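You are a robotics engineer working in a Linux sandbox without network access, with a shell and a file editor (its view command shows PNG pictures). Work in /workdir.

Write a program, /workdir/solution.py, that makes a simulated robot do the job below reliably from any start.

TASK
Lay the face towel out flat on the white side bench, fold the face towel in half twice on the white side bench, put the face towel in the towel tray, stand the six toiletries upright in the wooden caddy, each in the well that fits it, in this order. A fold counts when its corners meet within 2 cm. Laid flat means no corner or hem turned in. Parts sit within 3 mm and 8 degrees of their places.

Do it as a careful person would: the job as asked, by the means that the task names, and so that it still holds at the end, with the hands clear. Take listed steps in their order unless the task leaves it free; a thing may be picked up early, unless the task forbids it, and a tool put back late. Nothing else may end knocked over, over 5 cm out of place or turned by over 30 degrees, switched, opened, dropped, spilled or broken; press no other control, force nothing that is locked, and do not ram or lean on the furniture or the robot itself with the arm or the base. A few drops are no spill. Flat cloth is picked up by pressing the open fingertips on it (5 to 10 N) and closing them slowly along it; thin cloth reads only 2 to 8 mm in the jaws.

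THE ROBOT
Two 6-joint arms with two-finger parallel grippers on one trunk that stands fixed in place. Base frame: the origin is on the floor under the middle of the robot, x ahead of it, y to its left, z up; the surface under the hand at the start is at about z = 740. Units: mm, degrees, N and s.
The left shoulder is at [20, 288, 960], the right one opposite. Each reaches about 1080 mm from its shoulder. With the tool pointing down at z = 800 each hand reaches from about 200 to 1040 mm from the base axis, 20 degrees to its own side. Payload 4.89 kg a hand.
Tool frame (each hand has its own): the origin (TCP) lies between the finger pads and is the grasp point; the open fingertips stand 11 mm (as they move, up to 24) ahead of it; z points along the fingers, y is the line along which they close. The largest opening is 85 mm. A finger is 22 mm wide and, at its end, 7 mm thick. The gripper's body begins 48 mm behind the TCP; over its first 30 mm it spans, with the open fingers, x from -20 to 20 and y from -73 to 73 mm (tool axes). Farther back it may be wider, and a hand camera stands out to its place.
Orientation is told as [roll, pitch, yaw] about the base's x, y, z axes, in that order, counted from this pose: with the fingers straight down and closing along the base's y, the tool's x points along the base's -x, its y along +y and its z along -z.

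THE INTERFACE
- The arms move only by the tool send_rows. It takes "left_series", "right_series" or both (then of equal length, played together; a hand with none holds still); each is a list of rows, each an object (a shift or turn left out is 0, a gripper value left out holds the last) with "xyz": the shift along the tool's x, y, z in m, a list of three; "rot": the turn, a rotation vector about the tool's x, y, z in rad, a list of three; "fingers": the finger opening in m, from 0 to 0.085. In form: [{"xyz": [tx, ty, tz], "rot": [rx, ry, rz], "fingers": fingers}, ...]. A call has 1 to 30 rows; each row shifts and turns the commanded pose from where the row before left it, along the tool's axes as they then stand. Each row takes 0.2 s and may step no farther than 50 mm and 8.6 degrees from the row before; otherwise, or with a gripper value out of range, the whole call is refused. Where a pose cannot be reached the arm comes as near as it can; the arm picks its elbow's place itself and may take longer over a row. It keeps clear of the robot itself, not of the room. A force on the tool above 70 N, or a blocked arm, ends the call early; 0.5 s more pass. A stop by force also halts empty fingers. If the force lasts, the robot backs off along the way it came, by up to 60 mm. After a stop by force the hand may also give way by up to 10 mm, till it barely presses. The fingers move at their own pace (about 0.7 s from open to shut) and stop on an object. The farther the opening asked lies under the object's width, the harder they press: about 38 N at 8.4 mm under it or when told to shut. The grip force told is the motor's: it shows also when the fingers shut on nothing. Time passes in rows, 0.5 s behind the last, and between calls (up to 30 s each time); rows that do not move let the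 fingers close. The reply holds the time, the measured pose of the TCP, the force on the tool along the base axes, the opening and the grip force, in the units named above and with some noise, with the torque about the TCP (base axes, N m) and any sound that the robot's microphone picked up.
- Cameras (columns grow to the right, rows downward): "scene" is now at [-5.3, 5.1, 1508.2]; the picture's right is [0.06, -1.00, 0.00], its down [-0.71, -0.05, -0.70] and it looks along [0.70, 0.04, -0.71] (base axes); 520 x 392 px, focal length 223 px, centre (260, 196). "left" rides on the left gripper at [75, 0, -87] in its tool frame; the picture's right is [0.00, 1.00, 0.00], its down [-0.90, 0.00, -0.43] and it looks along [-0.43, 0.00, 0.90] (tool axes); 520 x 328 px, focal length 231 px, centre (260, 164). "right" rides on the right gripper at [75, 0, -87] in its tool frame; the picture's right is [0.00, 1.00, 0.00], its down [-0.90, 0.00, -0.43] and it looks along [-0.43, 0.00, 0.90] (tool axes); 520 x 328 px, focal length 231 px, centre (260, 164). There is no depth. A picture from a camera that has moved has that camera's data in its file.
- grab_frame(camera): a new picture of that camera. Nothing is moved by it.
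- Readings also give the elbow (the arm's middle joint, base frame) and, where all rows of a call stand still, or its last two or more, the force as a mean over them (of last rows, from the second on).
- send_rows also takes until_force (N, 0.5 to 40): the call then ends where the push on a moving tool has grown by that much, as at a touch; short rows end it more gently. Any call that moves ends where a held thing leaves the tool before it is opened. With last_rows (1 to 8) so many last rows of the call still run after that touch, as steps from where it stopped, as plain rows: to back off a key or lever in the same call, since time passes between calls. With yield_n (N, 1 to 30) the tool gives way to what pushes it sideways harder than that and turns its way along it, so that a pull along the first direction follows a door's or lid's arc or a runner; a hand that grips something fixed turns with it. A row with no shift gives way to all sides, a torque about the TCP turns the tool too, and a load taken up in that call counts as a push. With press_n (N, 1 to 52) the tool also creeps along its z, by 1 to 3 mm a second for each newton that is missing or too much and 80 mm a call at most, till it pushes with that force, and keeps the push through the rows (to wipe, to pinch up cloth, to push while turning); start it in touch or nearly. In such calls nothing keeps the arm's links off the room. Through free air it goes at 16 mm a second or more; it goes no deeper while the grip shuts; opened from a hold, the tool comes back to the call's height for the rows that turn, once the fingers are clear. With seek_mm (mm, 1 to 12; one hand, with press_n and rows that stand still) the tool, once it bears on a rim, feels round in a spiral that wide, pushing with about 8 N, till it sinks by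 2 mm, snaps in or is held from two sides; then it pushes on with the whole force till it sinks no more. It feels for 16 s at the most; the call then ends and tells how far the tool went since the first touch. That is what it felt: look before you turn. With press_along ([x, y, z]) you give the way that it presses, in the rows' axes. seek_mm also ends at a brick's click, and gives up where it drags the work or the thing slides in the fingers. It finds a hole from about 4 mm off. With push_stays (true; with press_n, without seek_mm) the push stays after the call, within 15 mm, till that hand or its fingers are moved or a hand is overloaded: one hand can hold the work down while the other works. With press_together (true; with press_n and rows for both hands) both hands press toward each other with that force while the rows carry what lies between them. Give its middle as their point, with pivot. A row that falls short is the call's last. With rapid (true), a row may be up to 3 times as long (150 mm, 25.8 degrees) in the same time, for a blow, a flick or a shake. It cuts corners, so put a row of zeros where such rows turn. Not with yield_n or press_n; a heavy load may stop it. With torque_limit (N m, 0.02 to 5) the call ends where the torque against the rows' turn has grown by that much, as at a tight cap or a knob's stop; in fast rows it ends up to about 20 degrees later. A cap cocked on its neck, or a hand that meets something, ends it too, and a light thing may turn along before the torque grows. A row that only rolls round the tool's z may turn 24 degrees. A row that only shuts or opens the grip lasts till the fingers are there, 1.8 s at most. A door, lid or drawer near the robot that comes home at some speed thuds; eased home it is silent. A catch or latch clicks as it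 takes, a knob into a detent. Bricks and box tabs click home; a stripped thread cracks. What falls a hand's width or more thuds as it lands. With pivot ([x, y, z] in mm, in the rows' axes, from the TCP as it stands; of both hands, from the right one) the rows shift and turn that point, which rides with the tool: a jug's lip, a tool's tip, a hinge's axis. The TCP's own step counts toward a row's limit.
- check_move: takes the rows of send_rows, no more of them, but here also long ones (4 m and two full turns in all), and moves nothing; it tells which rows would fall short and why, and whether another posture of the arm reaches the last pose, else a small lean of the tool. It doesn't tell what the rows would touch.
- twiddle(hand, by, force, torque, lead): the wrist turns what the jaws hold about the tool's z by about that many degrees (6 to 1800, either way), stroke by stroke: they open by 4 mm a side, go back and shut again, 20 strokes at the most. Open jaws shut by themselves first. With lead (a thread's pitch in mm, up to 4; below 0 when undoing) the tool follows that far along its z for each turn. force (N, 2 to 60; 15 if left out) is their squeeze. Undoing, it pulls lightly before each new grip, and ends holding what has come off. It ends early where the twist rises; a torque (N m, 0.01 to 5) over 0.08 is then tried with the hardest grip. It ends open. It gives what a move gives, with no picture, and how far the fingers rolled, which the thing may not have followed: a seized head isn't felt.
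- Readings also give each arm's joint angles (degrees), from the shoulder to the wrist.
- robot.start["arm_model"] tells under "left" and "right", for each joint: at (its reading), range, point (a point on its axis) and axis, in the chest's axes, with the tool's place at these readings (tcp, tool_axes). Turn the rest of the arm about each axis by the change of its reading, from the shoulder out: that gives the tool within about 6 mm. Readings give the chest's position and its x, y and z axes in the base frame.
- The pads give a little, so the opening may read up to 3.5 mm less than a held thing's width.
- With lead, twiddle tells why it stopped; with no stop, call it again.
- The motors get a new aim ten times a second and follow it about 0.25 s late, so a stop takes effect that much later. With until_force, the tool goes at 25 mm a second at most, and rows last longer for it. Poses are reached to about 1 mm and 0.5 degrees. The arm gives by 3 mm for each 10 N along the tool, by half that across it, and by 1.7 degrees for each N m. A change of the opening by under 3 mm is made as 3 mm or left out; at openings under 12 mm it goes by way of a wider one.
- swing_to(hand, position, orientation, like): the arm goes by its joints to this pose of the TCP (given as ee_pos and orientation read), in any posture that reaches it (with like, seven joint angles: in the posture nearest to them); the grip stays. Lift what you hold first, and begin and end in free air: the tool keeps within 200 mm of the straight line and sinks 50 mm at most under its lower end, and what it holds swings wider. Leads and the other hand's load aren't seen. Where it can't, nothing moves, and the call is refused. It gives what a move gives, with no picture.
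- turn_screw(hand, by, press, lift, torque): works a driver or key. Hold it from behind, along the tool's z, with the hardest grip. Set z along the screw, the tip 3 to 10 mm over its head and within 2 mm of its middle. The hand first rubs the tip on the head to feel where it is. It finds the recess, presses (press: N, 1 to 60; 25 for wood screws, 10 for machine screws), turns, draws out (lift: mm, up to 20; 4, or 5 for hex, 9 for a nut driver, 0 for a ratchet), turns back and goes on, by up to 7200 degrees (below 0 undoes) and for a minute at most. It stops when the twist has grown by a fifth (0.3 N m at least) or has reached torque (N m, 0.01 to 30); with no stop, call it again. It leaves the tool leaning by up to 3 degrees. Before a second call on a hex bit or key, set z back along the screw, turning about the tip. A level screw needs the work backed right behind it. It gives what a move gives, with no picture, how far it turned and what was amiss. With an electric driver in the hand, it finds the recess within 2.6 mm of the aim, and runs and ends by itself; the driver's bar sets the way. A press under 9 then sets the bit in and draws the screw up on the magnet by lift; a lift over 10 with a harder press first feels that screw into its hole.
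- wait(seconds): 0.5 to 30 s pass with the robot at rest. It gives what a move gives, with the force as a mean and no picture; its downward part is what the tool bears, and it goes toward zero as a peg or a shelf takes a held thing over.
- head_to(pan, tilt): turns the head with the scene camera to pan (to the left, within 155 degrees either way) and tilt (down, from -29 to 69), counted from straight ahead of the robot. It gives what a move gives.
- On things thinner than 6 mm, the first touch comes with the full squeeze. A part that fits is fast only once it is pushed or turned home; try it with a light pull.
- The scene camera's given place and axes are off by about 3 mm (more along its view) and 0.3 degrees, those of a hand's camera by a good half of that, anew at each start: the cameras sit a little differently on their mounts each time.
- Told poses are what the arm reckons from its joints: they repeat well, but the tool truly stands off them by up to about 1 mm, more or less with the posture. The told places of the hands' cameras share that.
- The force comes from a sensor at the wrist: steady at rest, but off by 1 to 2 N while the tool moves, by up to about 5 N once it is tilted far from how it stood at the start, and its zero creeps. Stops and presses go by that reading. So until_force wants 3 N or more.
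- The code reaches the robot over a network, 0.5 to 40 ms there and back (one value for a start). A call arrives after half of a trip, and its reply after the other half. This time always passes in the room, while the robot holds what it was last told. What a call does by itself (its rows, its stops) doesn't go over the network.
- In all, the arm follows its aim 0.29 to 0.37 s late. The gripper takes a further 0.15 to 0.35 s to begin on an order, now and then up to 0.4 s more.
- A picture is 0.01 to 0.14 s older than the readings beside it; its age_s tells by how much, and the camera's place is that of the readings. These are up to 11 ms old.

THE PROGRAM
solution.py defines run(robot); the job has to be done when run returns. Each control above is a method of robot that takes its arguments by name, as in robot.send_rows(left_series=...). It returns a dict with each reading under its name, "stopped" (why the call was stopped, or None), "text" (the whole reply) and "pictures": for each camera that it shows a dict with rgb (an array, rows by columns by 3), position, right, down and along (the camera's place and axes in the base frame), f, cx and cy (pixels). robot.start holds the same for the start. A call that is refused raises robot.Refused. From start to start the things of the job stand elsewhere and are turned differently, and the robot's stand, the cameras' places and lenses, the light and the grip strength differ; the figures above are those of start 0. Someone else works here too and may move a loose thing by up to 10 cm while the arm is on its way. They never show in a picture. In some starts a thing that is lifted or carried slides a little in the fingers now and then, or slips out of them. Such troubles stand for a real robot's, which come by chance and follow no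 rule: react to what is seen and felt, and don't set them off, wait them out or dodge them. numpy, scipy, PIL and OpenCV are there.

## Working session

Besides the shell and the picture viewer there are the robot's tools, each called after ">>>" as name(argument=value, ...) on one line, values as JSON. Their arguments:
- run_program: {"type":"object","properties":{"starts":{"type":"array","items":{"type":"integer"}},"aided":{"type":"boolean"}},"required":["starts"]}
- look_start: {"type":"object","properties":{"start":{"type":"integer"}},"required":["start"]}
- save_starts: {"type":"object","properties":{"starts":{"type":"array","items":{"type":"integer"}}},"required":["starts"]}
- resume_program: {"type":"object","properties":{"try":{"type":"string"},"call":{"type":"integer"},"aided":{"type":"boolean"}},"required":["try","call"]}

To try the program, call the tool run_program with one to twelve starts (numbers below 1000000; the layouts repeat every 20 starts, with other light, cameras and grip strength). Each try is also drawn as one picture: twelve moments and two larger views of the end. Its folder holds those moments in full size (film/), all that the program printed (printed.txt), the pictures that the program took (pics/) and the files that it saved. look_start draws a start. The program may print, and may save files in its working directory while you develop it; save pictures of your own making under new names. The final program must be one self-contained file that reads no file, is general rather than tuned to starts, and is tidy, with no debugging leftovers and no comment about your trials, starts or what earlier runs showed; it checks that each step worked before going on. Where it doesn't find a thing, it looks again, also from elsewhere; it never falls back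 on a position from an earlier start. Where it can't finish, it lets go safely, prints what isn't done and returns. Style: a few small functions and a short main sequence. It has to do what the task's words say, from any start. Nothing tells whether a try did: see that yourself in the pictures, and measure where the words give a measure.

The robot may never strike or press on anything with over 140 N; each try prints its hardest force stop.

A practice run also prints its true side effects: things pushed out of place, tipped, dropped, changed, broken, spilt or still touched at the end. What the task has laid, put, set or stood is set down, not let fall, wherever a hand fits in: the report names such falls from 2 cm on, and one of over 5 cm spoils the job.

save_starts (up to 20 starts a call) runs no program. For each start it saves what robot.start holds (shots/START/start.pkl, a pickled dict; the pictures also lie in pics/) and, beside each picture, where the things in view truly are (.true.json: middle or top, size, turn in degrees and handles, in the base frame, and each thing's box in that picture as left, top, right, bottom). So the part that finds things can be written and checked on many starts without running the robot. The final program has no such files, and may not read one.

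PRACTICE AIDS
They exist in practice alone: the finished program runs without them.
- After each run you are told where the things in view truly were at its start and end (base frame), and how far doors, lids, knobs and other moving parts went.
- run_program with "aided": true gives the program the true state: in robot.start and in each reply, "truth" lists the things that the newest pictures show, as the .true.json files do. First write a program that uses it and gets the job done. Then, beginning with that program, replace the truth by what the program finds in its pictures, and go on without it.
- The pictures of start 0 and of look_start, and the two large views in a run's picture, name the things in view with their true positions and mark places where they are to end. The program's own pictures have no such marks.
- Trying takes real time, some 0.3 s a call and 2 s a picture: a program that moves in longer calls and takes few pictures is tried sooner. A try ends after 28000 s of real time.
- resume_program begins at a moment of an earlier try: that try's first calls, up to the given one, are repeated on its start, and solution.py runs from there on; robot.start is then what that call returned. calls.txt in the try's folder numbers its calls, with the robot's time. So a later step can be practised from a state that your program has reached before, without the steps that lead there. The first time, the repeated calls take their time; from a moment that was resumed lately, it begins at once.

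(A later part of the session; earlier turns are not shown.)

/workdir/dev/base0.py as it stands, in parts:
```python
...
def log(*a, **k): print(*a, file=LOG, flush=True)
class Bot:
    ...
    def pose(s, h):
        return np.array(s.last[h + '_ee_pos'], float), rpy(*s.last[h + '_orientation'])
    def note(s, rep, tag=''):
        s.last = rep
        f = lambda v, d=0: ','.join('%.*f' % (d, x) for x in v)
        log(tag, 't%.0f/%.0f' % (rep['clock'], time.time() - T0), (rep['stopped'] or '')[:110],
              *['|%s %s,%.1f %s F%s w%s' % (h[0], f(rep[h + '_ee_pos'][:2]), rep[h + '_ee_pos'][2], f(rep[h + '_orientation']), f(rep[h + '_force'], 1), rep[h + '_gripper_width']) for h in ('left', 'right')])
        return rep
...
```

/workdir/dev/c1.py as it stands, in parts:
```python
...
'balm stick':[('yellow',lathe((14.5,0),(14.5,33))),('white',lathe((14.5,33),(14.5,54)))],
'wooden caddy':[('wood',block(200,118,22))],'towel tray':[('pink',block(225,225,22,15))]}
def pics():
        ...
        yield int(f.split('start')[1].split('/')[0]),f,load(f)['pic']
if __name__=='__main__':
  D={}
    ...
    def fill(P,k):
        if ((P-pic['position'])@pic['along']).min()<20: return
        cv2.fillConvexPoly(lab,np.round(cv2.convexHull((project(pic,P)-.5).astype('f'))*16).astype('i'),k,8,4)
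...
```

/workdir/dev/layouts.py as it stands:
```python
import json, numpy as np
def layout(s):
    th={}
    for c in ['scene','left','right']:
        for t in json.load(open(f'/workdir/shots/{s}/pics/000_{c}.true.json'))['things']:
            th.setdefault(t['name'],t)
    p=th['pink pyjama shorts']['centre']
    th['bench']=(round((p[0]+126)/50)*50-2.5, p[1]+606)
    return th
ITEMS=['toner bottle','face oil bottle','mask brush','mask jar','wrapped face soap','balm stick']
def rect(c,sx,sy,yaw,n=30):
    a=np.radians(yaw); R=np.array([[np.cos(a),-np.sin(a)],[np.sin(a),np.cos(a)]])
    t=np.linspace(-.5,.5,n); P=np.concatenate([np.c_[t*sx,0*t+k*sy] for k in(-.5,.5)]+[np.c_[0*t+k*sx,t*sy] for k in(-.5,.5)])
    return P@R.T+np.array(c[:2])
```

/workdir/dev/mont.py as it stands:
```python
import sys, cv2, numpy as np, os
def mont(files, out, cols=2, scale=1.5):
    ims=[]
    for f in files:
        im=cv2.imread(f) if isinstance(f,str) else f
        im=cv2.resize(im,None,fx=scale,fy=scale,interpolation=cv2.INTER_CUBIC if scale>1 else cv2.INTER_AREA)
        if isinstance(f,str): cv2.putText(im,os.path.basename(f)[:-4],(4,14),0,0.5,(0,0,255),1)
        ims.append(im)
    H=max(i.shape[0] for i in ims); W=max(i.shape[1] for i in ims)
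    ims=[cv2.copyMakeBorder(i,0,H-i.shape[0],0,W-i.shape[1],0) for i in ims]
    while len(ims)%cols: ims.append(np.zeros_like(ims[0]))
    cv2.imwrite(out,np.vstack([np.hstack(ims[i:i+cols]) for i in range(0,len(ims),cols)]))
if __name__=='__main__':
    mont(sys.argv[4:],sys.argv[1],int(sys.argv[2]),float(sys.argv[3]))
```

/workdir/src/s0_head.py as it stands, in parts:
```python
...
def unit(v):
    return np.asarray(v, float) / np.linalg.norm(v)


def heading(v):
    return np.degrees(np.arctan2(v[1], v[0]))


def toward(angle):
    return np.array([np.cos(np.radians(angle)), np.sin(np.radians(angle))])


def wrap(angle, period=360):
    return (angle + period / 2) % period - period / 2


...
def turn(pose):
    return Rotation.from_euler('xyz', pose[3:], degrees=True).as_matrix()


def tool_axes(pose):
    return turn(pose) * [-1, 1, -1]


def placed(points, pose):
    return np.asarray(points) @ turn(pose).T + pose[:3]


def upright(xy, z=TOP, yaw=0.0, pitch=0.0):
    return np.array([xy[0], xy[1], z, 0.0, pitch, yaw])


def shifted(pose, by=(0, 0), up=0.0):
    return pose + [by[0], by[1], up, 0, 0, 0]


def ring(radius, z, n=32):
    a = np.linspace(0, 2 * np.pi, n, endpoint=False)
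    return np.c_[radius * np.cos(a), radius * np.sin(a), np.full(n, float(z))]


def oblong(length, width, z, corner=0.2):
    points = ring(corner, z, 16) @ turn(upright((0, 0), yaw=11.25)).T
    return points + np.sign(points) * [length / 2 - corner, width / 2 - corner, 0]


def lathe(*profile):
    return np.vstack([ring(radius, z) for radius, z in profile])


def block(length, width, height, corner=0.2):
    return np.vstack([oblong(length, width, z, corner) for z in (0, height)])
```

View /workdir/v/m.png

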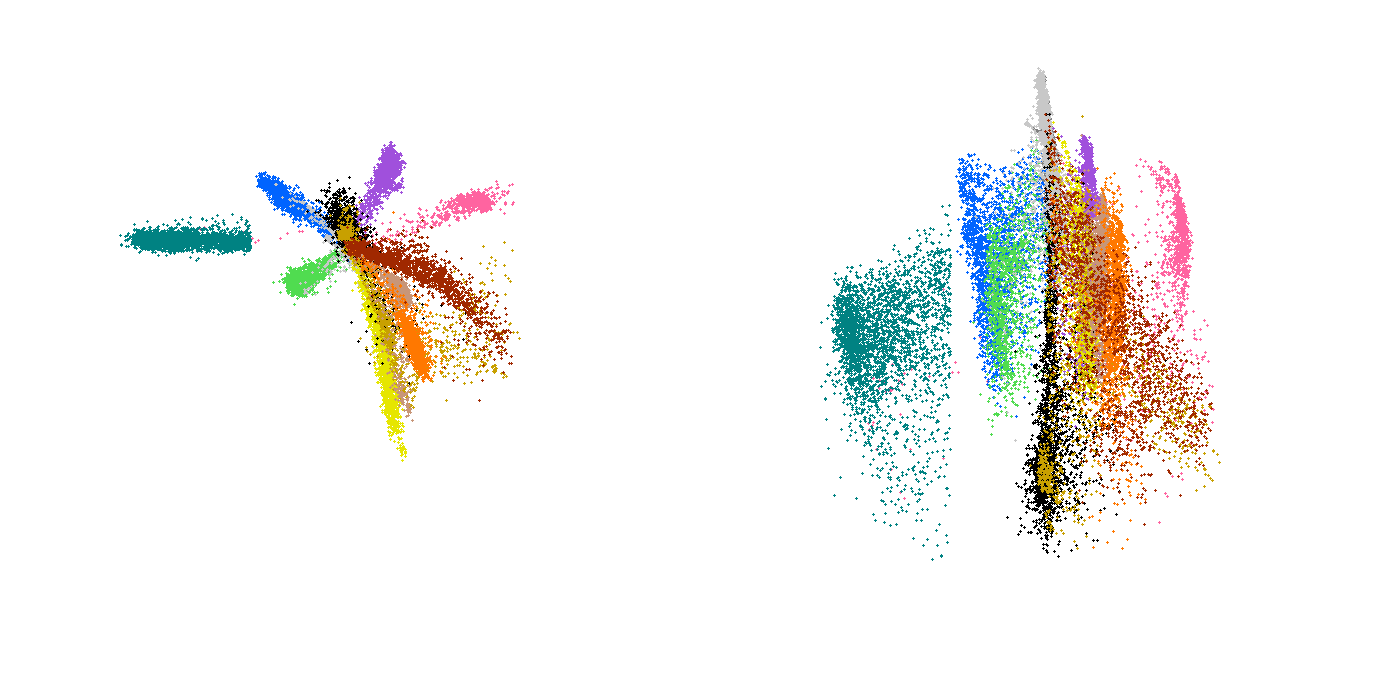

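```bash
cd /workdir/src; cat > s1_robot.py <<'EOF'
# ---------------------------------------------------------------- the robot

def tip_lead(width):
    """How far the fingertips stand ahead of the TCP at this opening."""
    return np.sqrt(57.15 ** 2 - (width / 2 - 5) ** 2) - 32.6


def finger_sections(width):
    """A finger and its links in tool axes, as rows of (z, half width in x, inner y, outer y)."""
    tip, pad = tip_lead(width), width / 2
    return np.array([(tip, 11, pad, pad + 7), (tip - 20, 11, pad, pad + 11),
                     (tip - 38, 14, pad, pad + 20), (tip - 52, 20, pad - 6, pad + 31),
                     (-48, 20, 0, max(60, pad + 31)), (-90, 30, 0, max(64, pad + 28))])


def section_points(sections, side):
    return np.array([(x, side * y, z) for z, half, inner, outer in sections
                     for x in (-half, 0, half) for y in (inner, (inner + outer) / 2, outer)])


def hand_points(width):
    """Points all over the gripper, its camera and the wrist, in tool axes."""
    sections = finger_sections(width)
    steps = np.linspace(0, len(sections) - 1, 16)
    fine = np.stack([np.interp(steps, range(len(sections)), c) for c in sections.T], 1)
    wrist = [ring(r, z, 12) for r, z in ((40, -80), (42, -130), (50, -200), (60, -290))]
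    camera = [ring(r, z, 10) + [75, 0, 0] for r, z in ((15, -62), (28, -78), (28, -110))]
    return np.vstack([section_points(fine, 1), section_points(fine, -1), *wrist, *camera])


def reach_left(hand, pose):
    """How much farther the arm could stretch at this pose; below 0 it is out of reach."""
    along = tool_axes(pose)[:, 2]
    wrist = pose[:3] - 241.8 * along - [60, 420 * SIDE[hand], 960]
    swing = heading(wrist) + SIDE[hand] * np.degrees(np.arcsin(134 / max(gap(wrist, (0, 0)), 135)))
    if abs(swing - pose[5]) > 165:
        return -100.0
    joint = wrist + 100 * unit(np.cross([*toward(swing + 90), 0], along))
    return 810 - np.hypot(joint[:2] @ toward(swing), joint[2])


def leaned(pose, way, angle):
    """The pose with the tool's body leaning by this angle toward a level direction."""
    lean = Rotation.from_rotvec(np.radians(angle) * unit([-way[1], way[0], 0]))
    angles = (lean * Rotation.from_matrix(turn(pose))).as_euler('xyz', degrees=True)
    return np.r_[pose[:3], angles[:2], pose[5] + wrap(angles[2] - pose[5])]


def within_reach(hand, pose, spare=5):
    """The pose, leaning toward the arm's shoulder as far as is needed to reach it."""
    home = np.array([60, 420 * SIDE[hand]]) - pose[:2]
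    options = (leaned(pose, home, angle) for angle in range(0, 41, 2))
    return next((p for p in options if reach_left(hand, p) >= spare), leaned(pose, home, 40))


def rows_between(a, b, count):
    poses = np.linspace(a, b, count + 1)
    rows = []
    for p, q in zip(poses, poses[1:]):
        back = tool_axes(p).T
        rows.append({'xyz': (back @ (q[:3] - p[:3]) / 1000).tolist(),
                     'rot': Rotation.from_matrix(back @ tool_axes(q)).as_rotvec().tolist()})
    return rows


class Rig:
    """The robot with its newest readings and what is known of the bench."""

    def __init__(self, robot):
        self.robot = robot
        self.now = robot.start
        self.bench = None
        self.things = {}
        self.lens_offset = {}

    def pose(self, hand):
        pose = np.r_[self.now[hand + '_ee_pos'], self.now[hand + '_orientation']].astype(float)
        joints = self.now[hand + '_joint angles']
        pose[5] = joints[0] - joints[6] + wrap(pose[5] - joints[0] + joints[6])
        return pose

    def width(self, hand):
        return self.now[hand + '_gripper_width']

    def force(self, hand):
        return np.array(self.now[hand + '_force'], float)

    def send(self, series, **options):
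        """Plays rows for one or both hands; tells why the robot stopped, if it did."""
        for first in range(0, len(next(iter(series.values()))), 30):
            self.now = self.robot.send_rows(
                **{hand + '_series': rows[first:first + 30] for hand, rows in series.items()}, **options)
            if self.now['stopped']:
                break
        return self.now['stopped']

    def move(self, ways, step=45, width=None, **options):
        """Takes each hand through its list of poses; tells whether they all arrived."""
        paths = {hand: [self.pose(hand), *way] for hand, way in ways.items()}
        legs = np.array([np.diff(path, axis=0) for path in paths.values()])
        need = np.maximum(np.linalg.norm(legs[..., :3], axis=2) / step,
                          (np.linalg.norm(legs[..., 3:5], axis=2) + abs(legs[..., 5])) / 8.4)
        counts = np.maximum(np.ceil(need.max(0)), 1).astype(int)
        series = {hand: [row for a, b, n in zip(path, path[1:], counts) for row in rows_between(a, b, n)]
                  for hand, path in paths.items()}
        if width is not None:
            for rows in series.values():
                rows[0]['fingers'] = min(width, 85) / 1000
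        stopped = self.send(series, **options)
        trace('move', stopped, {h: p[-1] for h, p in paths.items()}, {h: self.pose(h)[:3] - p[-1][:3] for h, p in paths.items()})  #dbg
        return not stopped and all(np.linalg.norm(self.pose(hand)[:3] - path[-1][:3]) < 8
                                   for hand, path in paths.items())

    def grip(self, hands, width):
        self.send({hand: [{'fingers': min(width, 85) / 1000}] for hand in hands})

    def look(self, camera):
        picture = self.robot.grab_frame(camera=camera)['pictures'][camera]
        view = View(picture, self.bench, self.lens_offset.get(camera, 0) * tool_axes(self.pose(camera))[:, 2]
                    if camera in HANDS else 0)
        for hand in HANDS:
            view.hide_hand(self.pose(hand), self.width(hand))
        return view


EOF
cat > s2_vision.py <<'EOF'
# ---------------------------------------------------------------- seeing

# Hue, its tolerance and least saturation, measured against the white of the bench.
COLOURS = {'teal': (178, 15, .2), 'pink': (20, 13, .2), 'lilac': (66, 20, .1), 'blue': (140, 18, .07),
           'mint': (214, 19, .07), 'yellow': (-74, 9, .12), 'wood': (-55, 10, .16),
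           'tan': (-42, 12, .1), 'amber': (-21, 18, .07), 'gold': (-62, 20, .12)}
BENCH = (485, 990)


class View:
    """One picture, balanced on the bench's white, with its camera."""

    def __init__(self, picture, bench, offset=0):
        self.eye = np.asarray(picture['position'], float) + offset
        self.axes = np.array([picture['right'], picture['down'], picture['along']], float)
        self.focal = picture['f']
        self.middle = np.array([picture['cx'], picture['cy']]) - 0.5
        light = np.log(cv2.GaussianBlur(np.asarray(picture['rgb'], np.float32), (0, 0), 0.7) + 4)
        red, green, blue = light.transpose(2, 0, 1)
        self.tone = np.dstack([red - green, blue - green, light.mean(2)])
        self.hidden = np.zeros(red.shape, np.uint8)
        self.on_bench = self.bench_mask(bench)
        pale = (np.hypot(red - green, blue - green) < 0.25) & (self.tone[..., 2] > 4.4)
        sample = self.tone[pale & self.on_bench] if (pale & self.on_bench).sum() > 500 else self.tone[pale]
        self.tone -= np.median(sample, 0)
        self.hue = np.degrees(np.arctan2(self.tone[..., 1], self.tone[..., 0]))
        self.saturation = np.hypot(self.tone[..., 0], self.tone[..., 1])

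    def pixels(self, points):
        seen = (np.asarray(points, float) - self.eye) @ self.axes.T
        return self.focal * seen[..., :2] / np.maximum(seen[..., 2:], 5) + self.middle

    def ground(self, pixels, z=TOP):
        """Where the rays through these pixels meet the level plane at z."""
        rays = (np.asarray(pixels) - self.middle) / self.focal @ self.axes[:2] + self.axes[2]
        return self.eye[:2] + rays[..., :2] * (z - self.eye[2]) / np.minimum(rays[..., 2:], -1e-3)

    def bench_mask(self, bench, z=TOP):
        if bench is None:
            return np.ones(self.hidden.shape, bool)
        grid = np.moveaxis(np.indices(self.hidden.shape)[::-1], 0, 2)
        local = (self.ground(grid, z) - bench[:2]) @ turn(bench)[:2, :2]
        return (abs(local) < np.divide(BENCH, 2)).all(2)

    def paint(self, image, points, value=1):
        """Fills the outline of a convex body in an image."""
        hull = cv2.convexHull(np.clip(self.pixels(points), -3000, 3000).astype(np.float32))
        return cv2.fillConvexPoly(image, np.round(hull * 16).astype(np.int32), value, shift=4)

    def hide_hand(self, pose, width):
        sections = finger_sections(width) + [1.5, 1.5, -1.5, 1.5]
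        for side, k in itertools.product((1, -1), range(len(sections) - 1)):
            points = section_points(sections[k:k + 2], side) @ tool_axes(pose).T + pose[:3]
            if ((points - self.eye) @ self.axes[2]).min() > 5:
                self.paint(self.hidden, points)

    def mask(self, colour):
        level = self.tone[..., 2]
        if colour == 'black':
            found = (level < -0.7) & (self.saturation < 0.2)
        elif colour == 'white':
            found = (level > -0.7) & (self.saturation < 0.08)
        else:
            hue, tolerance, least = COLOURS[colour]
            found = (abs(wrap(self.hue - hue)) < tolerance) & (self.saturation > least)
        return found & (self.hidden == 0)


def sample(image, pixels, outside=0):
    pixels = np.asarray(pixels, np.float32)
    return cv2.remap(np.asarray(image, np.float32), pixels[..., 0], pixels[..., 1], cv2.INTER_LINEAR,
                     borderMode=cv2.BORDER_CONSTANT, borderValue=(outside,) * 4)


def near_first(view, parts, pose):
    return sorted(parts, key=lambda part: np.linalg.norm(placed(part[1].mean(0), pose) - view.eye))


def edges(view, parts, pose, covered):
    """Model points on the visible outlines of convex parts, and the outlines' normals in the picture."""
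    covered = covered.copy()
    points, normals = [], []
    for colour, shape in near_first(view, parts, pose):
        pixels = view.pixels(placed(shape, pose))
        loop = cv2.convexHull(pixels.astype(np.float32), returnPoints=False)[:, 0]
        loop = np.r_[loop, loop[0]]
        sides = np.diff(pixels[loop], axis=0)
        run = np.r_[0, np.cumsum(np.linalg.norm(sides, axis=1))]
        at = np.arange(1, run[-1], max(2, run[-1] / 300))
        spots = np.stack([np.interp(at, run, c) for c in shape[loop].T], 1)
        sides = sides[np.searchsorted(run, at) - 1]
        seen = sample(covered, view.pixels(placed(spots, pose))[None], 1)[0] == 0
        points.append(spots[seen])
        normals.append((sides[:, ::-1] * [1, -1] / np.linalg.norm(sides, axis=1, keepdims=True))[seen])
        if colour:
            view.paint(covered, placed(shape, pose))
    return np.vstack(points), np.vstack(normals)


def edge_offsets(view, pixels, normals, span):
    """How far along each normal the picture's edge lies, in pixels, and how clear it is (0 to 1)."""
    steps = np.arange(-span - 1.5, span + 1.6, 0.5)
    line = sample(view.tone, pixels[:, None] + normals[:, None] * steps[:, None], np.nan) * [2.5, 2.5, 1]
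    slope = np.nan_to_num(np.linalg.norm(line[:, 2:] - line[:, :-2], axis=2))
    before, here, after = slope[:, :-2], slope[:, 1:-1], slope[:, 2:]
    peaks = (here >= before) & (here > after)
    best = np.argmax(peaks * here * np.exp(-0.5 * (steps[2:-2] / span) ** 2), 1)
    before, here, after, found = (a[np.arange(len(best)), best] for a in (before, here, after, peaks))
    fine = 0.25 * (after - before) / np.maximum(2 * here - before - after, 1e-6)
    return (steps[2:-2][best] + fine) * found, np.clip(here / 0.1 - 0.2, 0, 1) * found


def fit(views, parts, pose, free=(0, 1, 5), spans=(4, 3, 2, 2), others=()):
    """Draws the model's outlines onto the pictures' edges; gives its pose and the share that agrees."""
    pose, free, agreed = np.array(pose, float), list(free), 0.0
    covers = [view.hidden.copy() for view in views]
    for (view, cover), body in itertools.product(zip(views, covers), others):
        view.paint(cover, body)
    for span in spans:
        slopes, misses, weights = [], [], []
        for view, cover in zip(views, covers):
            points, normals = edges(view, parts, pose, cover)
            if len(points) < 10:
                continue
            pixels = view.pixels(placed(points, pose))
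            miss, weight = edge_offsets(view, pixels, normals, span)
            slopes.append(np.stack([((view.pixels(placed(points, pose + 0.1 * np.eye(6)[k])) - pixels)
                                     * normals).sum(1) / 0.1 for k in free], 1))
            misses.append(miss)
            weights.append(weight)
        if not slopes:
            return pose, 0.0
        slope, miss, clear = np.vstack(slopes), np.concatenate(misses), np.concatenate(weights)
        change = np.zeros(len(free))
        for scale in (span, span / 2, span / 4, span / 4):
            weight = clear / (1 + ((miss - slope @ change) / scale) ** 2)
            change = np.linalg.solve(slope.T * weight @ slope + 0.05 * np.eye(len(free)), slope.T @ (weight * miss))
        pose[free] += change
        agreed = np.mean((abs(miss - slope @ change) < 1) & (clear > 0.2))
    return pose, agreed


def match(view, parts, pose, span):
    """Slides the model's colours over the picture; gives the best place and its score (1 at best)."""
    drawn = np.zeros(view.hidden.shape, np.uint8)
    parts = [part for part in near_first(view, parts, pose)[::-1] if part[0]]
    for k, (_, shape) in enumerate(parts):
        view.paint(drawn, placed(shape, pose), k + 1)
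    rim = (cv2.dilate(drawn, np.ones((7, 7))) > 0) & (drawn == 0)
    x, y, w, h = cv2.boundingRect(rim.astype(np.uint8))
    if min(w, h) < 8:
        return pose, 0.0
    score, area = 0, 0
    for k, (colour, _) in enumerate(parts):
        weight = 0.3 if colour == 'white' else 1.0
        stencil = weight * (drawn == k + 1) - (0 if colour == 'white' else 0.7) * rim
        field = np.pad(view.mask(colour), span)[y:y + h + 2 * span, x:x + w + 2 * span].astype(np.float32)
        score = score + cv2.matchTemplate(field, stencil[y:y + h, x:x + w].astype(np.float32), cv2.TM_CCORR)
        area += weight * (drawn == k + 1).sum()
    _, best, _, where = cv2.minMaxLoc(score)
    middle = placed(parts[0][1].mean(0), pose)
    moved = view.ground(view.pixels(middle) + where - span, middle[2])
    return shifted(pose, moved - middle[:2]), best / max(area, 30)


EOF
cd ../dev; cat > lib.py <<'EOF'
import glob, pickle, sys, time
def trace(*a): pass
for f in sorted(glob.glob('/workdir/src/s[0-9]*.py')): exec(compile(open(f).read(), f, 'exec'))
from layouts import layout, ITEMS as NAMES
from mont import mont
np.set_printoptions(precision=1, suppress=True, linewidth=200)
def load(f): return pickle.load(open(f, 'rb'))
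def view_of(d, bench=None):
    v = View(d['pic'], bench); v.rgb = d['pic']['rgb']; l = d['last']
    for h in HANDS: v.hide_hand(np.r_[l[h + '_ee_pos'], l[h + '_orientation']], l[h + '_gripper_width'])
    return v
def overlay(v, parts, pose, half=45, k=3, text=''):
    c = np.round(v.pixels(placed(np.vstack([p[1] for p in parts]).mean(0), pose))).astype(int)
    M = np.array([[k, 0, -k * (c[0] - half)], [0, k, -k * (c[1] - half)]], float)
    im = cv2.warpAffine(v.rgb[..., ::-1], M, (2 * half * k, 2 * half * k), flags=cv2.INTER_CUBIC)
    P, N = edges(v, parts, pose, v.hidden)
    for u in v.pixels(placed(P, pose)):
        q = np.round(M @ [*u, 1]).astype(int)
        if 0 <= q[0] < im.shape[1] and 0 <= q[1] < im.shape[0]: im[q[1], q[0]] = (0, 0, 255)
    cv2.putText(im, text, (2, 12), 0, .42, (255, 0, 0)); return im
EOF
cat > c2.py <<'EOF'
from lib import *
ims=[]
for f in ['../runs/011_start3/look_003_right_caddy.pkl','../runs/010_start3/look_000_right_.pkl','../runs/010_start3/look_005_right_.pkl']:
    v=view_of(load(f)); im=v.rgb[...,::-1].copy(); c,_=cv2.findContours(v.hidden,cv2.RETR_LIST,cv2.CHAIN_APPROX_NONE); cv2.drawContours(im,c,-1,(0,0,255)); ims.append(im)
mont(ims,'../v/m.png',3,1.2)
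EOF
python3 c2.py
```

```text
(no output)
```

View /workdir/v/m.png

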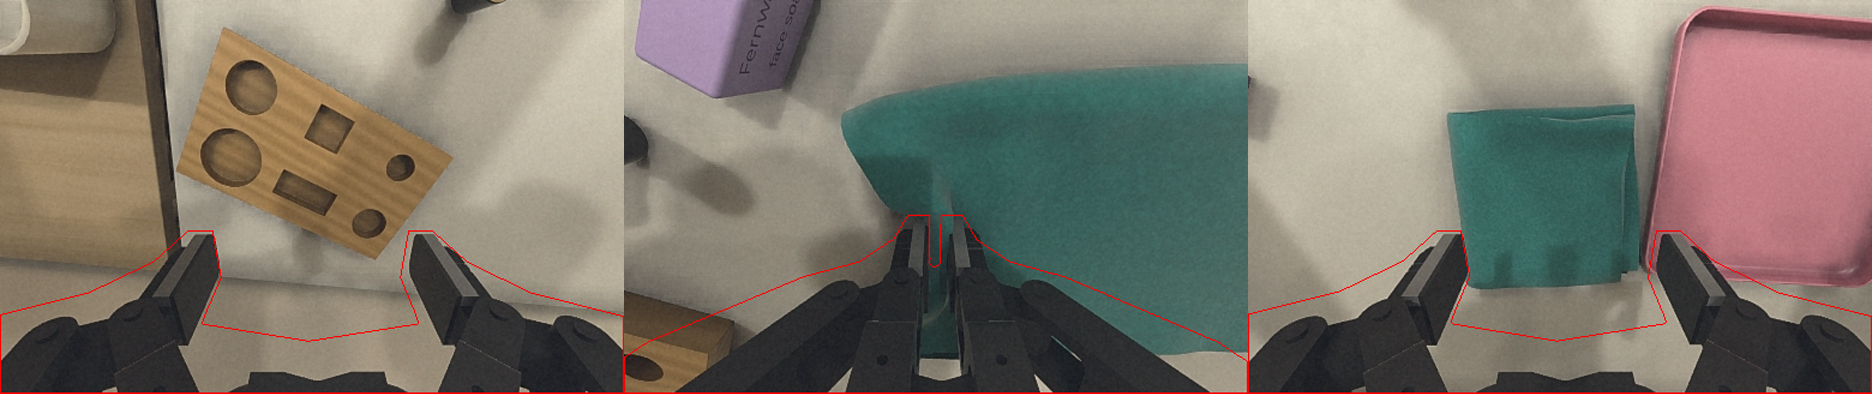

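```bash
cd /workdir/dev; cat > c3.py <<'EOF'
from lib import *
from scipy.optimize import least_squares
np.set_printoptions(precision=2)
def refine(make, q, data, free, spans=(3,2,1.5,1.5,1.5), prior=0.3):
    """data: list of [views, pose]; make(q)->parts with fixed vertex count"""
    q = np.array(q, float); q0 = q.copy()
    for span in spans:
        H = np.eye(len(q)) * prior; g = prior * (q0 - q); res = []
        for d in data:
            d[1], _ = fit(d[0], make(q), d[1], free, (span, span))
            A = []; B = []; m = []; W = []
            for v in d[0]:
                parts = make(q); ext = [[make(q + 0.05 * np.eye(len(q))[k])[i][1] for k in range(len(q))] for i in range(len(parts))]
                cov = v.hidden.copy()
                for i in sorted(range(len(parts)), key=lambda i: np.linalg.norm(placed(parts[i][1].mean(0), d[1]) - v.eye)):
                    P, N = edges(v, [parts[i]], d[1], cov)
                    if parts[i][0]: v.paint(cov, placed(parts[i][1], d[1]))
                    if len(P) < 3: continue
                    S = parts[i][1]; uv = v.pixels(placed(S, d[1])); loop = cv2.convexHull(uv.astype('f'), returnPoints=False)[:, 0]
                    a = S[loop]; b = S[np.roll(loop, -1)]; t = np.clip(((P[:, None] - a) * (b - a)).sum(2) / ((b - a) ** 2).sum(1), 0, 1)
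                    j = np.argmin(np.linalg.norm(a + t[..., None] * (b - a) - P[:, None], axis=2), 1); t = t[np.arange(len(P)), j][:, None]
                    px = v.pixels(placed(P, d[1])); mi, w = edge_offsets(v, px, N, span)
                    A.append(np.stack([((v.pixels(placed(E[loop[j]] * (1 - t) + E[np.roll(loop, -1)[j]] * t, d[1])) - px) * N).sum(1) / .05 for E in ext[i]], 1))
                    B.append(np.stack([((v.pixels(placed(P, d[1] + .1 * np.eye(6)[k])) - px) * N).sum(1) / .1 for k in free], 1)); m.append(mi); W.append(w / (1 + (mi / .5) ** 2))
            A, B, m, W = np.vstack(A), np.vstack(B), np.concatenate(m), np.concatenate(W)
            K = np.linalg.inv(B.T * W @ B + .01 * np.eye(len(free))); A = A - B @ K @ (B.T * W @ A); m = m - B @ K @ (B.T * W @ m)
            H += A.T * W @ A; g += A.T @ (W * m); res.append(np.sqrt(np.average(m ** 2, weights=W)))
        q += np.linalg.solve(H, g)
    return q, np.sqrt(np.diag(np.linalg.inv(H))) * .5, np.array(res)
def caddy(q):
    w = q[1:]
    return [('wood', block(200, q[0], 22))] + [(None, s + [x, y, 0]) for s, x, y in [
        (ring(w[0] / 2, 22), w[1], w[2]), (oblong(w[3], w[4], 22), w[5], w[6]), (ring(w[7] / 2, 22), w[8], w[9]),
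        (ring(w[10] / 2, 22), w[11], w[12]), (oblong(w[13], w[14], 22), w[15], w[16]), (ring(w[17] / 2, 22), w[18], w[19])]]
if __name__ == '__main__':
  for s in (0, 3, 8, 10):
    L = layout(s); c = L['wooden caddy']; data = []
    q = np.array([118, 38.5, -68, 30, 30, 30, -2, 30, 24, 66, 30, 50.5, -62, -29, 52.5, 24.5, 6.5, -29, 31.5, 72.5, -29])
    for f in sorted(glob.glob(f'../runs/011_start{s}/look*caddy.pkl')):
        v = view_of(load(f), upright(L['bench'])); p, a = fit([v], caddy(q), upright(c['centre'], 740, c['yaw']), range(6)); data.append([[v], p])
    q, sd, res = refine(caddy, q, data, range(6))
    print(s, q, res)
    for d in data: print('   ', d[1] - upright(c['centre'], 740, c['yaw']), fit(d[0], caddy(q), d[1], (0, 1, 2, 5))[0] - upright(c['centre'], 740, c['yaw']))
  mont([overlay(d[0][0], caddy(q), d[1], 130, 2) for d in data], '../v/m.png', 3, 1.2)
EOF
python3 c3.py
```

```text
0 [117.55  38.07 -68.05  31.22  29.52  29.59  -1.99  31.27  23.63  66.12  31.19  50.03 -62.09 -26.87  51.97  24.16   6.05 -26.88  31.09  72.11 -26.98] [0.14 0.18 0.16]
    [-2.39  2.59  1.47  0.03 -0.3   0.52] [-2.39  2.58  1.49  0.03 -0.3   0.52]
    [-1.32 -1.37  1.71  0.45 -0.01  0.43] [-1.31 -1.36  1.69  0.45 -0.01  0.45]
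    [ 1.83 -0.99  2.89  0.04  0.37  0.42] [ 1.83 -0.99  2.91  0.04  0.37  0.43]
3 [118.05  38.22 -68.06  31.2   29.61  29.49  -1.93  31.27  22.95  66.04  30.76  50.21 -61.97 -26.94  52.06  23.88   6.11 -26.94  30.87  72.18 -26.88] [0.17 0.18 0.2 ]
    [-1.21  0.73 -3.62  0.15  0.17 -0.19] [-1.21  0.72 -3.6   0.15  0.17 -0.2 ]
    [-1.26 -0.76 -2.58 -0.13  0.17 -0.15] [-1.26 -0.77 -2.57 -0.13  0.17 -0.15]
    [-0.15  1.53 -2.04  0.24 -0.21 -0.22] [-0.16  1.53 -2.02  0.24 -0.21 -0.22]
8 [117.87  37.95 -68.07  31.    29.5   29.29  -2.02  31.13  23.37  66.1   31.09  50.11 -62.01 -27.06  51.89  23.87   6.07 -27.1   30.51  72.17 -27.21] [0.17 0.16 0.18]
    [ 1.67  0.57 -1.32  0.1   0.08  0.33] [ 1.67  0.56 -1.33  0.1   0.08  0.33]
    [-1.07  2.24 -1.7  -0.09  0.04  0.36] [-1.07  2.25 -1.71 -0.09  0.04  0.37]
    [-2.55 -0.07 -1.84 -0.26  0.02  0.39] [-2.56 -0.07 -1.86 -0.26  0.02  0.39]
10 [117.47  38.06 -68.16  30.96  29.61  29.64  -2.03  31.08  24.    66.    30.    50.1  -62.13 -26.98  52.13  24.18   5.89 -27.06  31.5   72.5  -29.  ] [0.21 0.2  0.25]
    [ 0.29  0.65 -1.05 -0.02  0.03 -0.1 ] [ 0.29  0.65 -1.05 -0.02  0.03 -0.1 ]
    [-0.72  1.08 -1.36  0.13  0.29 -0.08] [-0.72  1.09 -1.36  0.13  0.29 -0.07]
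    [-0.3  -0.5  -1.49 -0.16 -0.06 -0.18] [-0.28 -0.52 -1.51 -0.16 -0.06 -0.18]
```

View /workdir/v/m.png

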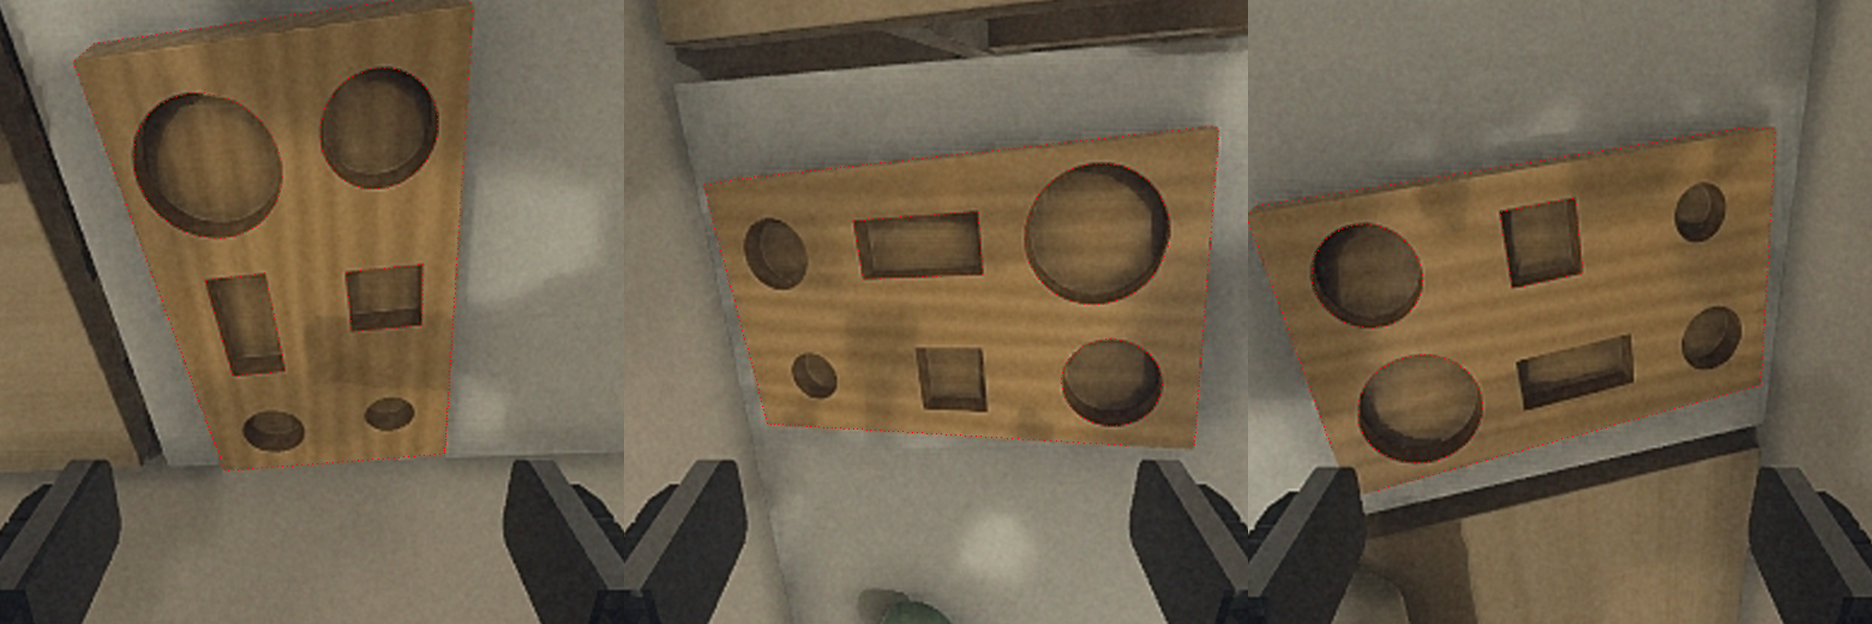

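```bash
cd /workdir/dev; python3 - <<'EOF'
import re
p='/workdir/src/s2_vision.py'; s=open(p).read()
s=s.replace("""    return sorted(parts, key=lambda part: np.linalg.norm(placed(part[1].mean(0), pose) - view.eye))""","""    return sorted(parts, key=lambda part: (part[0] is not None,
                                           np.linalg.norm(placed(part[1].mean(0), pose) - view.eye)))""")
open(p,'w').write(s)
EOF
cat > c4.py <<'EOF'
from c3 import *
CQ=[118,38.1,-68,31,29.6,29.6,-2,31,23.5,66,31,50.1,-62,-27,52,24,6,-27,31,72,-27]
MK={'toner bottle':(lambda q:[('blue',lathe((q[0],0),(q[0],q[1]),(q[2],q[3]))),('white',lathe((q[4],q[5]),(q[4],q[6])))],[18,54,11,63,11,65,84]),
'face oil bottle':(lambda q:[('amber',block(q[0],q[0],q[1],q[2])),('gold',lathe((q[3],q[1]),(q[3],q[4]))),('black',lathe((q[5],q[4]),(q[5],q[6]),(q[7],75)))],[28,46,2,8.5,55,6.5,70,3]),
'mask brush':(lambda q:[('black',lathe((q[0],0),(q[1],q[2]))),('gold',lathe((q[3],q[2]),(q[4],q[5]))),('tan',lathe((q[6],q[5]),(q[7],62),(q[8],70),(q[9],75),(q[10],78)))],[10.5,10.5,36,11,10,46,9,12.5,11.5,8,3]),
'mask jar':(lambda q:[('mint',lathe((q[0],0),(q[0],q[1]))),('white',lathe((q[2],q[1]),(q[2],q[3])))],[24,25,24,36]),
'wrapped face soap':(lambda q:[('lilac',block(q[0],q[1],q[2],q[3]))],[50,22,38,1.5]),
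'balm stick':(lambda q:[('yellow',lathe((q[0],0),(q[0],q[1]))),('white',lathe((q[2],q[1]),(q[2],q[3])))],[14.5,33,14.5,54])}
V={}
for s in (0,3,8,10):
    L=layout(s); c=L['wooden caddy']; A=[]; b=[]
    for f in sorted(glob.glob(f'../runs/011_start{s}/look*caddy.pkl')):
        d=load(f); v=view_of(d,upright(L['bench'])); p,a=fit([v],caddy(np.array(CQ)),upright(c['centre'],740,c['yaw']),(0,1,2,5))
        R=tool_axes(np.r_[0,0,0,d['last']['right_orientation']]); A.append(np.c_[-R,np.eye(3)[:,:2]]); b.append(p[:3]-[0,0,740])
    x=np.linalg.lstsq(np.vstack(A),np.concatenate(b),rcond=None)[0]; print(s,x,c['centre'],(np.vstack(A)@x-np.concatenate(b)))
    V[s]=[]
    for f in sorted(glob.glob(f'../runs/011_start{s}/look*right*.pkl'))[1:]:
        d=load(f); v=view_of(d,upright(L['bench'])); v.eye+=tool_axes(np.r_[0,0,0,d['last']['right_orientation']])@x[:3]; V[s].append(v)
ims=[]
for n,(mk,q) in MK.items():
    data=[]; tr=[]
    for s in V:
        t=layout(s)[n]; p0=upright(t['centre'],740,t['yaw'])
        for v in V[s]:
            u=v.pixels(t['centre'])
            if 30<u[0]<490 and 30<u[1]<185 and np.linalg.norm(v.eye-t['centre'])<280: data.append([[v],p0.copy()]); tr.append(p0)
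    fr=(0,1,5) if 'oil' in n or 'soap' in n else (0,1)
    q,sd,res=refine(mk,q,data,fr)
    e=np.array([d[1]-t for d,t in zip(data,tr)])[:,[0,1,5]]
    print(n,len(data),q,'\n    sd',sd,'res %.2f'%np.median(res),'err',e.mean(0),e.std(0),abs(e).max(0))
    o=np.argsort([np.linalg.norm(d[0][0].eye-d[1][:3]) for d in data])
    ims+=[overlay(data[i][0][0],mk(q),data[i][1],38,3) for i in o[[0,2,len(o)//2,-1]]]
mont(ims,'../v/m.png',8,1.02)
EOF
python3 c4.py
```

```text
0 [  -1.85   -2.13    2.09  914.49 -156.8 ] [914.0, -158.0, 751.0] [-0.03 -0.08  0.38 -0.12 -0.    0.01  0.15  0.08 -0.39]
3 [  -0.91   -0.65   -2.69  844.44 -332.65] [845.0, -333.0, 751.0] [-0.29  0.09  0.82  0.19  0.1  -0.24  0.1  -0.19 -0.58]
8 [   2.24    0.03   -1.69  901.35 -191.02] [902.0, -191.0, 751.0] [-0.01  0.05 -0.02  0.07 -0.04  0.04 -0.06 -0.01 -0.02]
10 [   0.82   -0.27   -1.68  967.03 -466.6 ] [968.0, -467.0, 751.0] [-0.04 -0.03 -0.02  0.01  0.04  0.01  0.04 -0.01  0.  ]
toner bottle 12 [18.01 57.38 11.   63.   11.19 66.66 82.52] 
    sd [0.03 0.15 0.91 0.91 0.02 0.1  0.1 ] res 0.29 err [ 0.06 -0.15  0.  ] [0.82 0.69 0.  ] [1.66 1.24 0.  ]
face oil bottle 5 [26.51 44.54  1.97  8.13 56.45  5.85 68.42  2.84] 
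    sd [0.16 0.41 0.29 0.06 0.35 0.06 0.34 0.18] res 0.33 err [-0.31  0.21 -0.24] [0.54 0.52 0.49] [0.87 0.9  1.04]
mask brush 10 [10.97 10.46 39.52 11.22  8.74 50.42 10.33 12.43 12.22  8.04  3.  ] 
    sd [0.06 0.12 0.23 0.06 0.57 0.25 0.09 0.05 0.04 0.2  0.91] res 0.30 err [0.67 0.98 0.  ] [1.03 1.72 0.  ] [2.3  4.28 0.  ]
mask jar 9 [24.22 23.59 24.01 34.67] 
    sd [0.07 0.16 0.04 0.15] res 0.28 err [-0.13  0.65  0.  ] [0.71 0.97 0.  ] [1.27 2.43 0.  ]
wrapped face soap 12 [50.31 22.1  35.51  2.36] 
    sd [0.08 0.07 0.14 0.13] res 0.18 err [ 0.41 -0.14  0.22] [1.1 0.7 0.4] [2.24 1.33 0.63]
balm stick 13 [14.49 33.23 14.42 52.98] 
    sd [0.05 0.19 0.03 0.17] res 0.31 err [0.24 0.69 0.  ] [0.82 0.69 0.  ] [1.51 1.95 0.  ]
```

View /workdir/v/m.png

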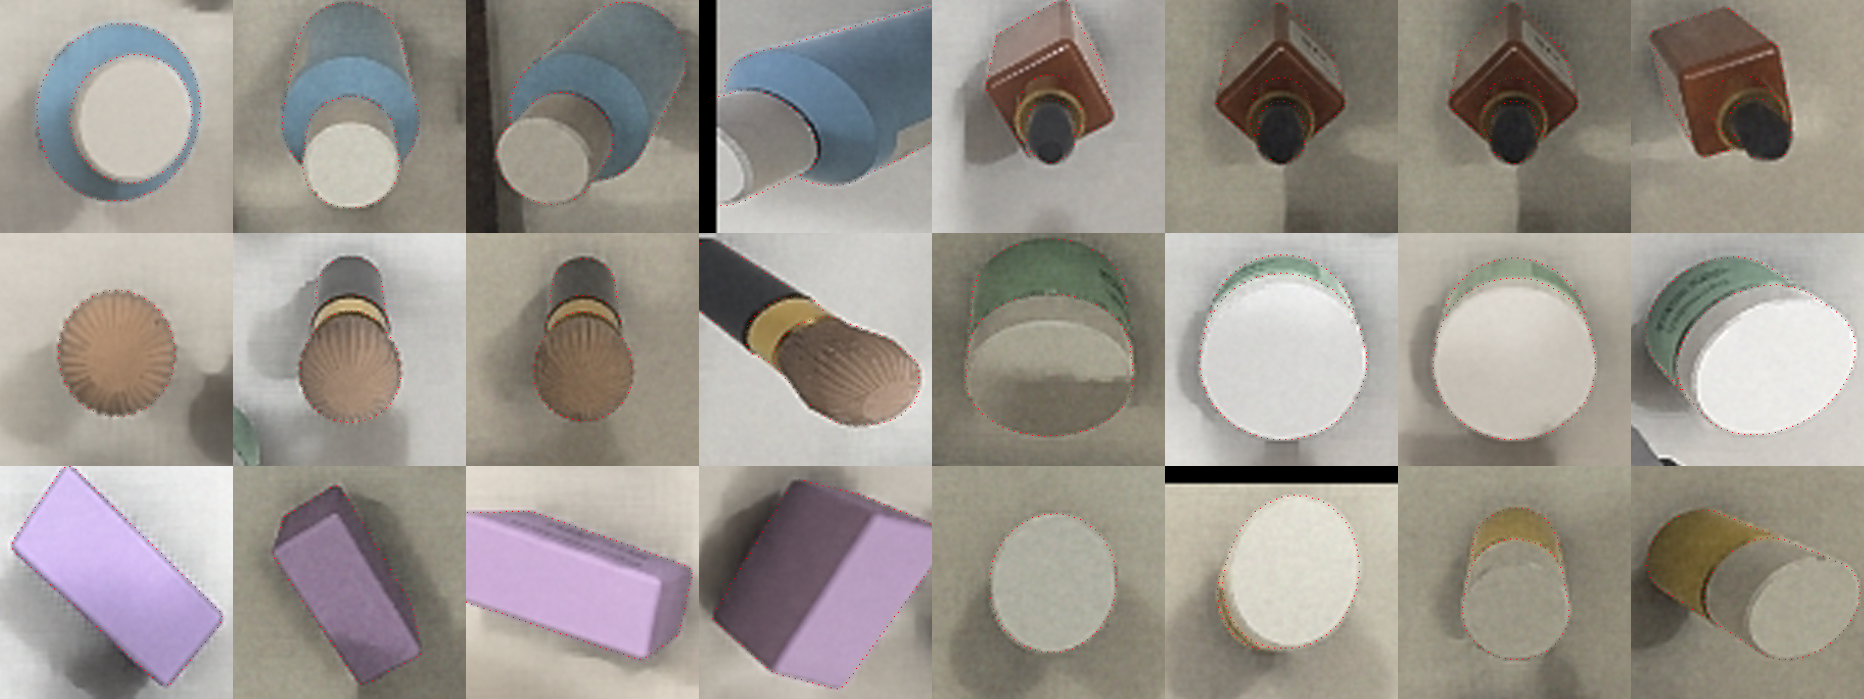

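```bash
cd /workdir/dev; python3 - <<'EOF'
s=open('c4.py').read()
a=s.index("MK={"); b=s.index("V={}")
s=s[:a]+'''def bev(l,w,h,c,e): return np.vstack([oblong(l-2*k,w-2*k,z,max(c-k,.2)) for k,z in ((e,0),(0,e),(0,h-e),(e,h))])
MK={'toner bottle':(lambda q:[('blue',lathe((q[0]-q[5],0),(q[0],q[5]),(q[0],q[1]),(11,66))),('white',lathe((q[2],q[3]),(q[2],84-q[4]),(q[2]-q[4],84)))],[18,57,11,66.5,1,1]),
'face oil bottle':(lambda q:[('amber',bev(q[0],q[0],q[1],2,q[2])),('gold',lathe((q[3],q[1]),(q[3],q[4]))),('black',lathe((q[5],q[4]),(q[5],q[6]),(q[7],75)))],[27.5,46,1.5,8,56,6,69,3]),
'mask brush':(lambda q:[('black',lathe((q[0]-q[4],0),(q[0],q[4]),(q[1],q[2]))),('gold',lathe((q[3],q[2]),(q[3],q[5]))),('tan',lathe((q[6],q[5]),(q[7],62),(q[8],70),(q[9],75),(q[10],78)))],[10.8,10.8,40,11,1,50,10,12.5,12,8,4]),
'mask jar':(lambda q:[('mint',lathe((q[0]-q[4],0),(q[0],q[4]),(q[0],q[1]))),('white',lathe((q[2],q[1]),(q[2],36-q[3]),(q[2]-q[3],36)))],[24,24,24,1,1]),
'wrapped face soap':(lambda q:[('lilac',bev(q[0],q[1],38,q[2],q[3]))],[50,22,2,1.5]),
'balm stick':(lambda q:[('yellow',lathe((q[0]-q[4],0),(q[0],q[4]),(q[0],q[1]))),('white',lathe((q[2],q[1]),(q[2],54-q[3]),(q[2]-q[3],54)))],[14.5,33,14.5,1,1])}
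'''+s[b:]
s=s.replace("<280: data.append([[v],p0.copy()]); tr.append(p0)","<330: vs.append(v)\n        data.append([vs,p0.copy()]); tr.append(p0)").replace("        for v in V[s]:\n            u=","        vs=[]\n        for v in V[s]:\n            u=")
s=s[:s.index("    o=np.argsort")]+"    print('    per view', np.array([fit([v],mk(q),d[1],fr)[0][:2]-d[1][:2] for d in data for v in d[0]]).std(0))\n"
s=s.replace("; print(s,x,c['centre'],(np.vstack(A)@x-np.concatenate(b)))","")
open('c5.py','w').write(s)
EOF
python3 c5.py
```

```text
toner bottle 4 [17.87 58.6  11.09 67.79  0.37  1.51] 
    sd [0.02 0.11 0.02 0.07 0.07 0.12] res 0.33 err [-0.41  0.18  0.  ] [0.77 0.49 0.  ] [1.11 0.71 0.  ]
    per view [0.18 0.23]
face oil bottle 4 [26.56 46.05  1.14  8.14 57.44  5.88 68.55  3.14] 
    sd [0.09 0.4  0.3  0.07 0.32 0.06 0.35 0.13] res 0.32 err [-0.43  0.12 -0.36] [0.51 0.58 0.37] [1.08 0.93 0.92]
    per view [0.03 0.08]
mask brush 4 [10.49 10.28 43.64 10.66  2.21 54.43 10.54 11.86 12.33 10.92  4.  ] 
    sd [0.06 0.1  0.16 0.06 0.22 0.21 0.09 0.06 0.03 0.05 0.91] res 0.33 err [-0.54  0.28  0.  ] [0.54 0.37 0.  ] [1.28 0.9  0.  ]
    per view [0.2  0.23]
mask jar 4 [24.02 26.01 23.89 -0.23  2.6 ] 
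    sd [0.04 0.09 0.03 0.08 0.12] res 0.33 err [-0.89  0.3   0.  ] [0.85 0.29 0.  ] [1.95 0.61 0.  ]
    per view [0.28 0.34]
wrapped face soap 4 [49.79 21.69  2.04  1.01] 
    sd [0.07 0.07 0.14 0.07] res 0.27 err [0.08 0.1  0.19] [0.68 0.42 0.38] [1.21 0.57 0.59]
    per view [0.36 0.2 ]
balm stick 4 [14.45 35.46 14.42 -0.25  2.6 ] 
    sd [0.04 0.13 0.03 0.11 0.19] res 0.36 err [-0.13  0.28  0.  ] [0.59 0.32 0.  ] [0.87 0.6  0.  ]
    per view [0.27 0.14]
```

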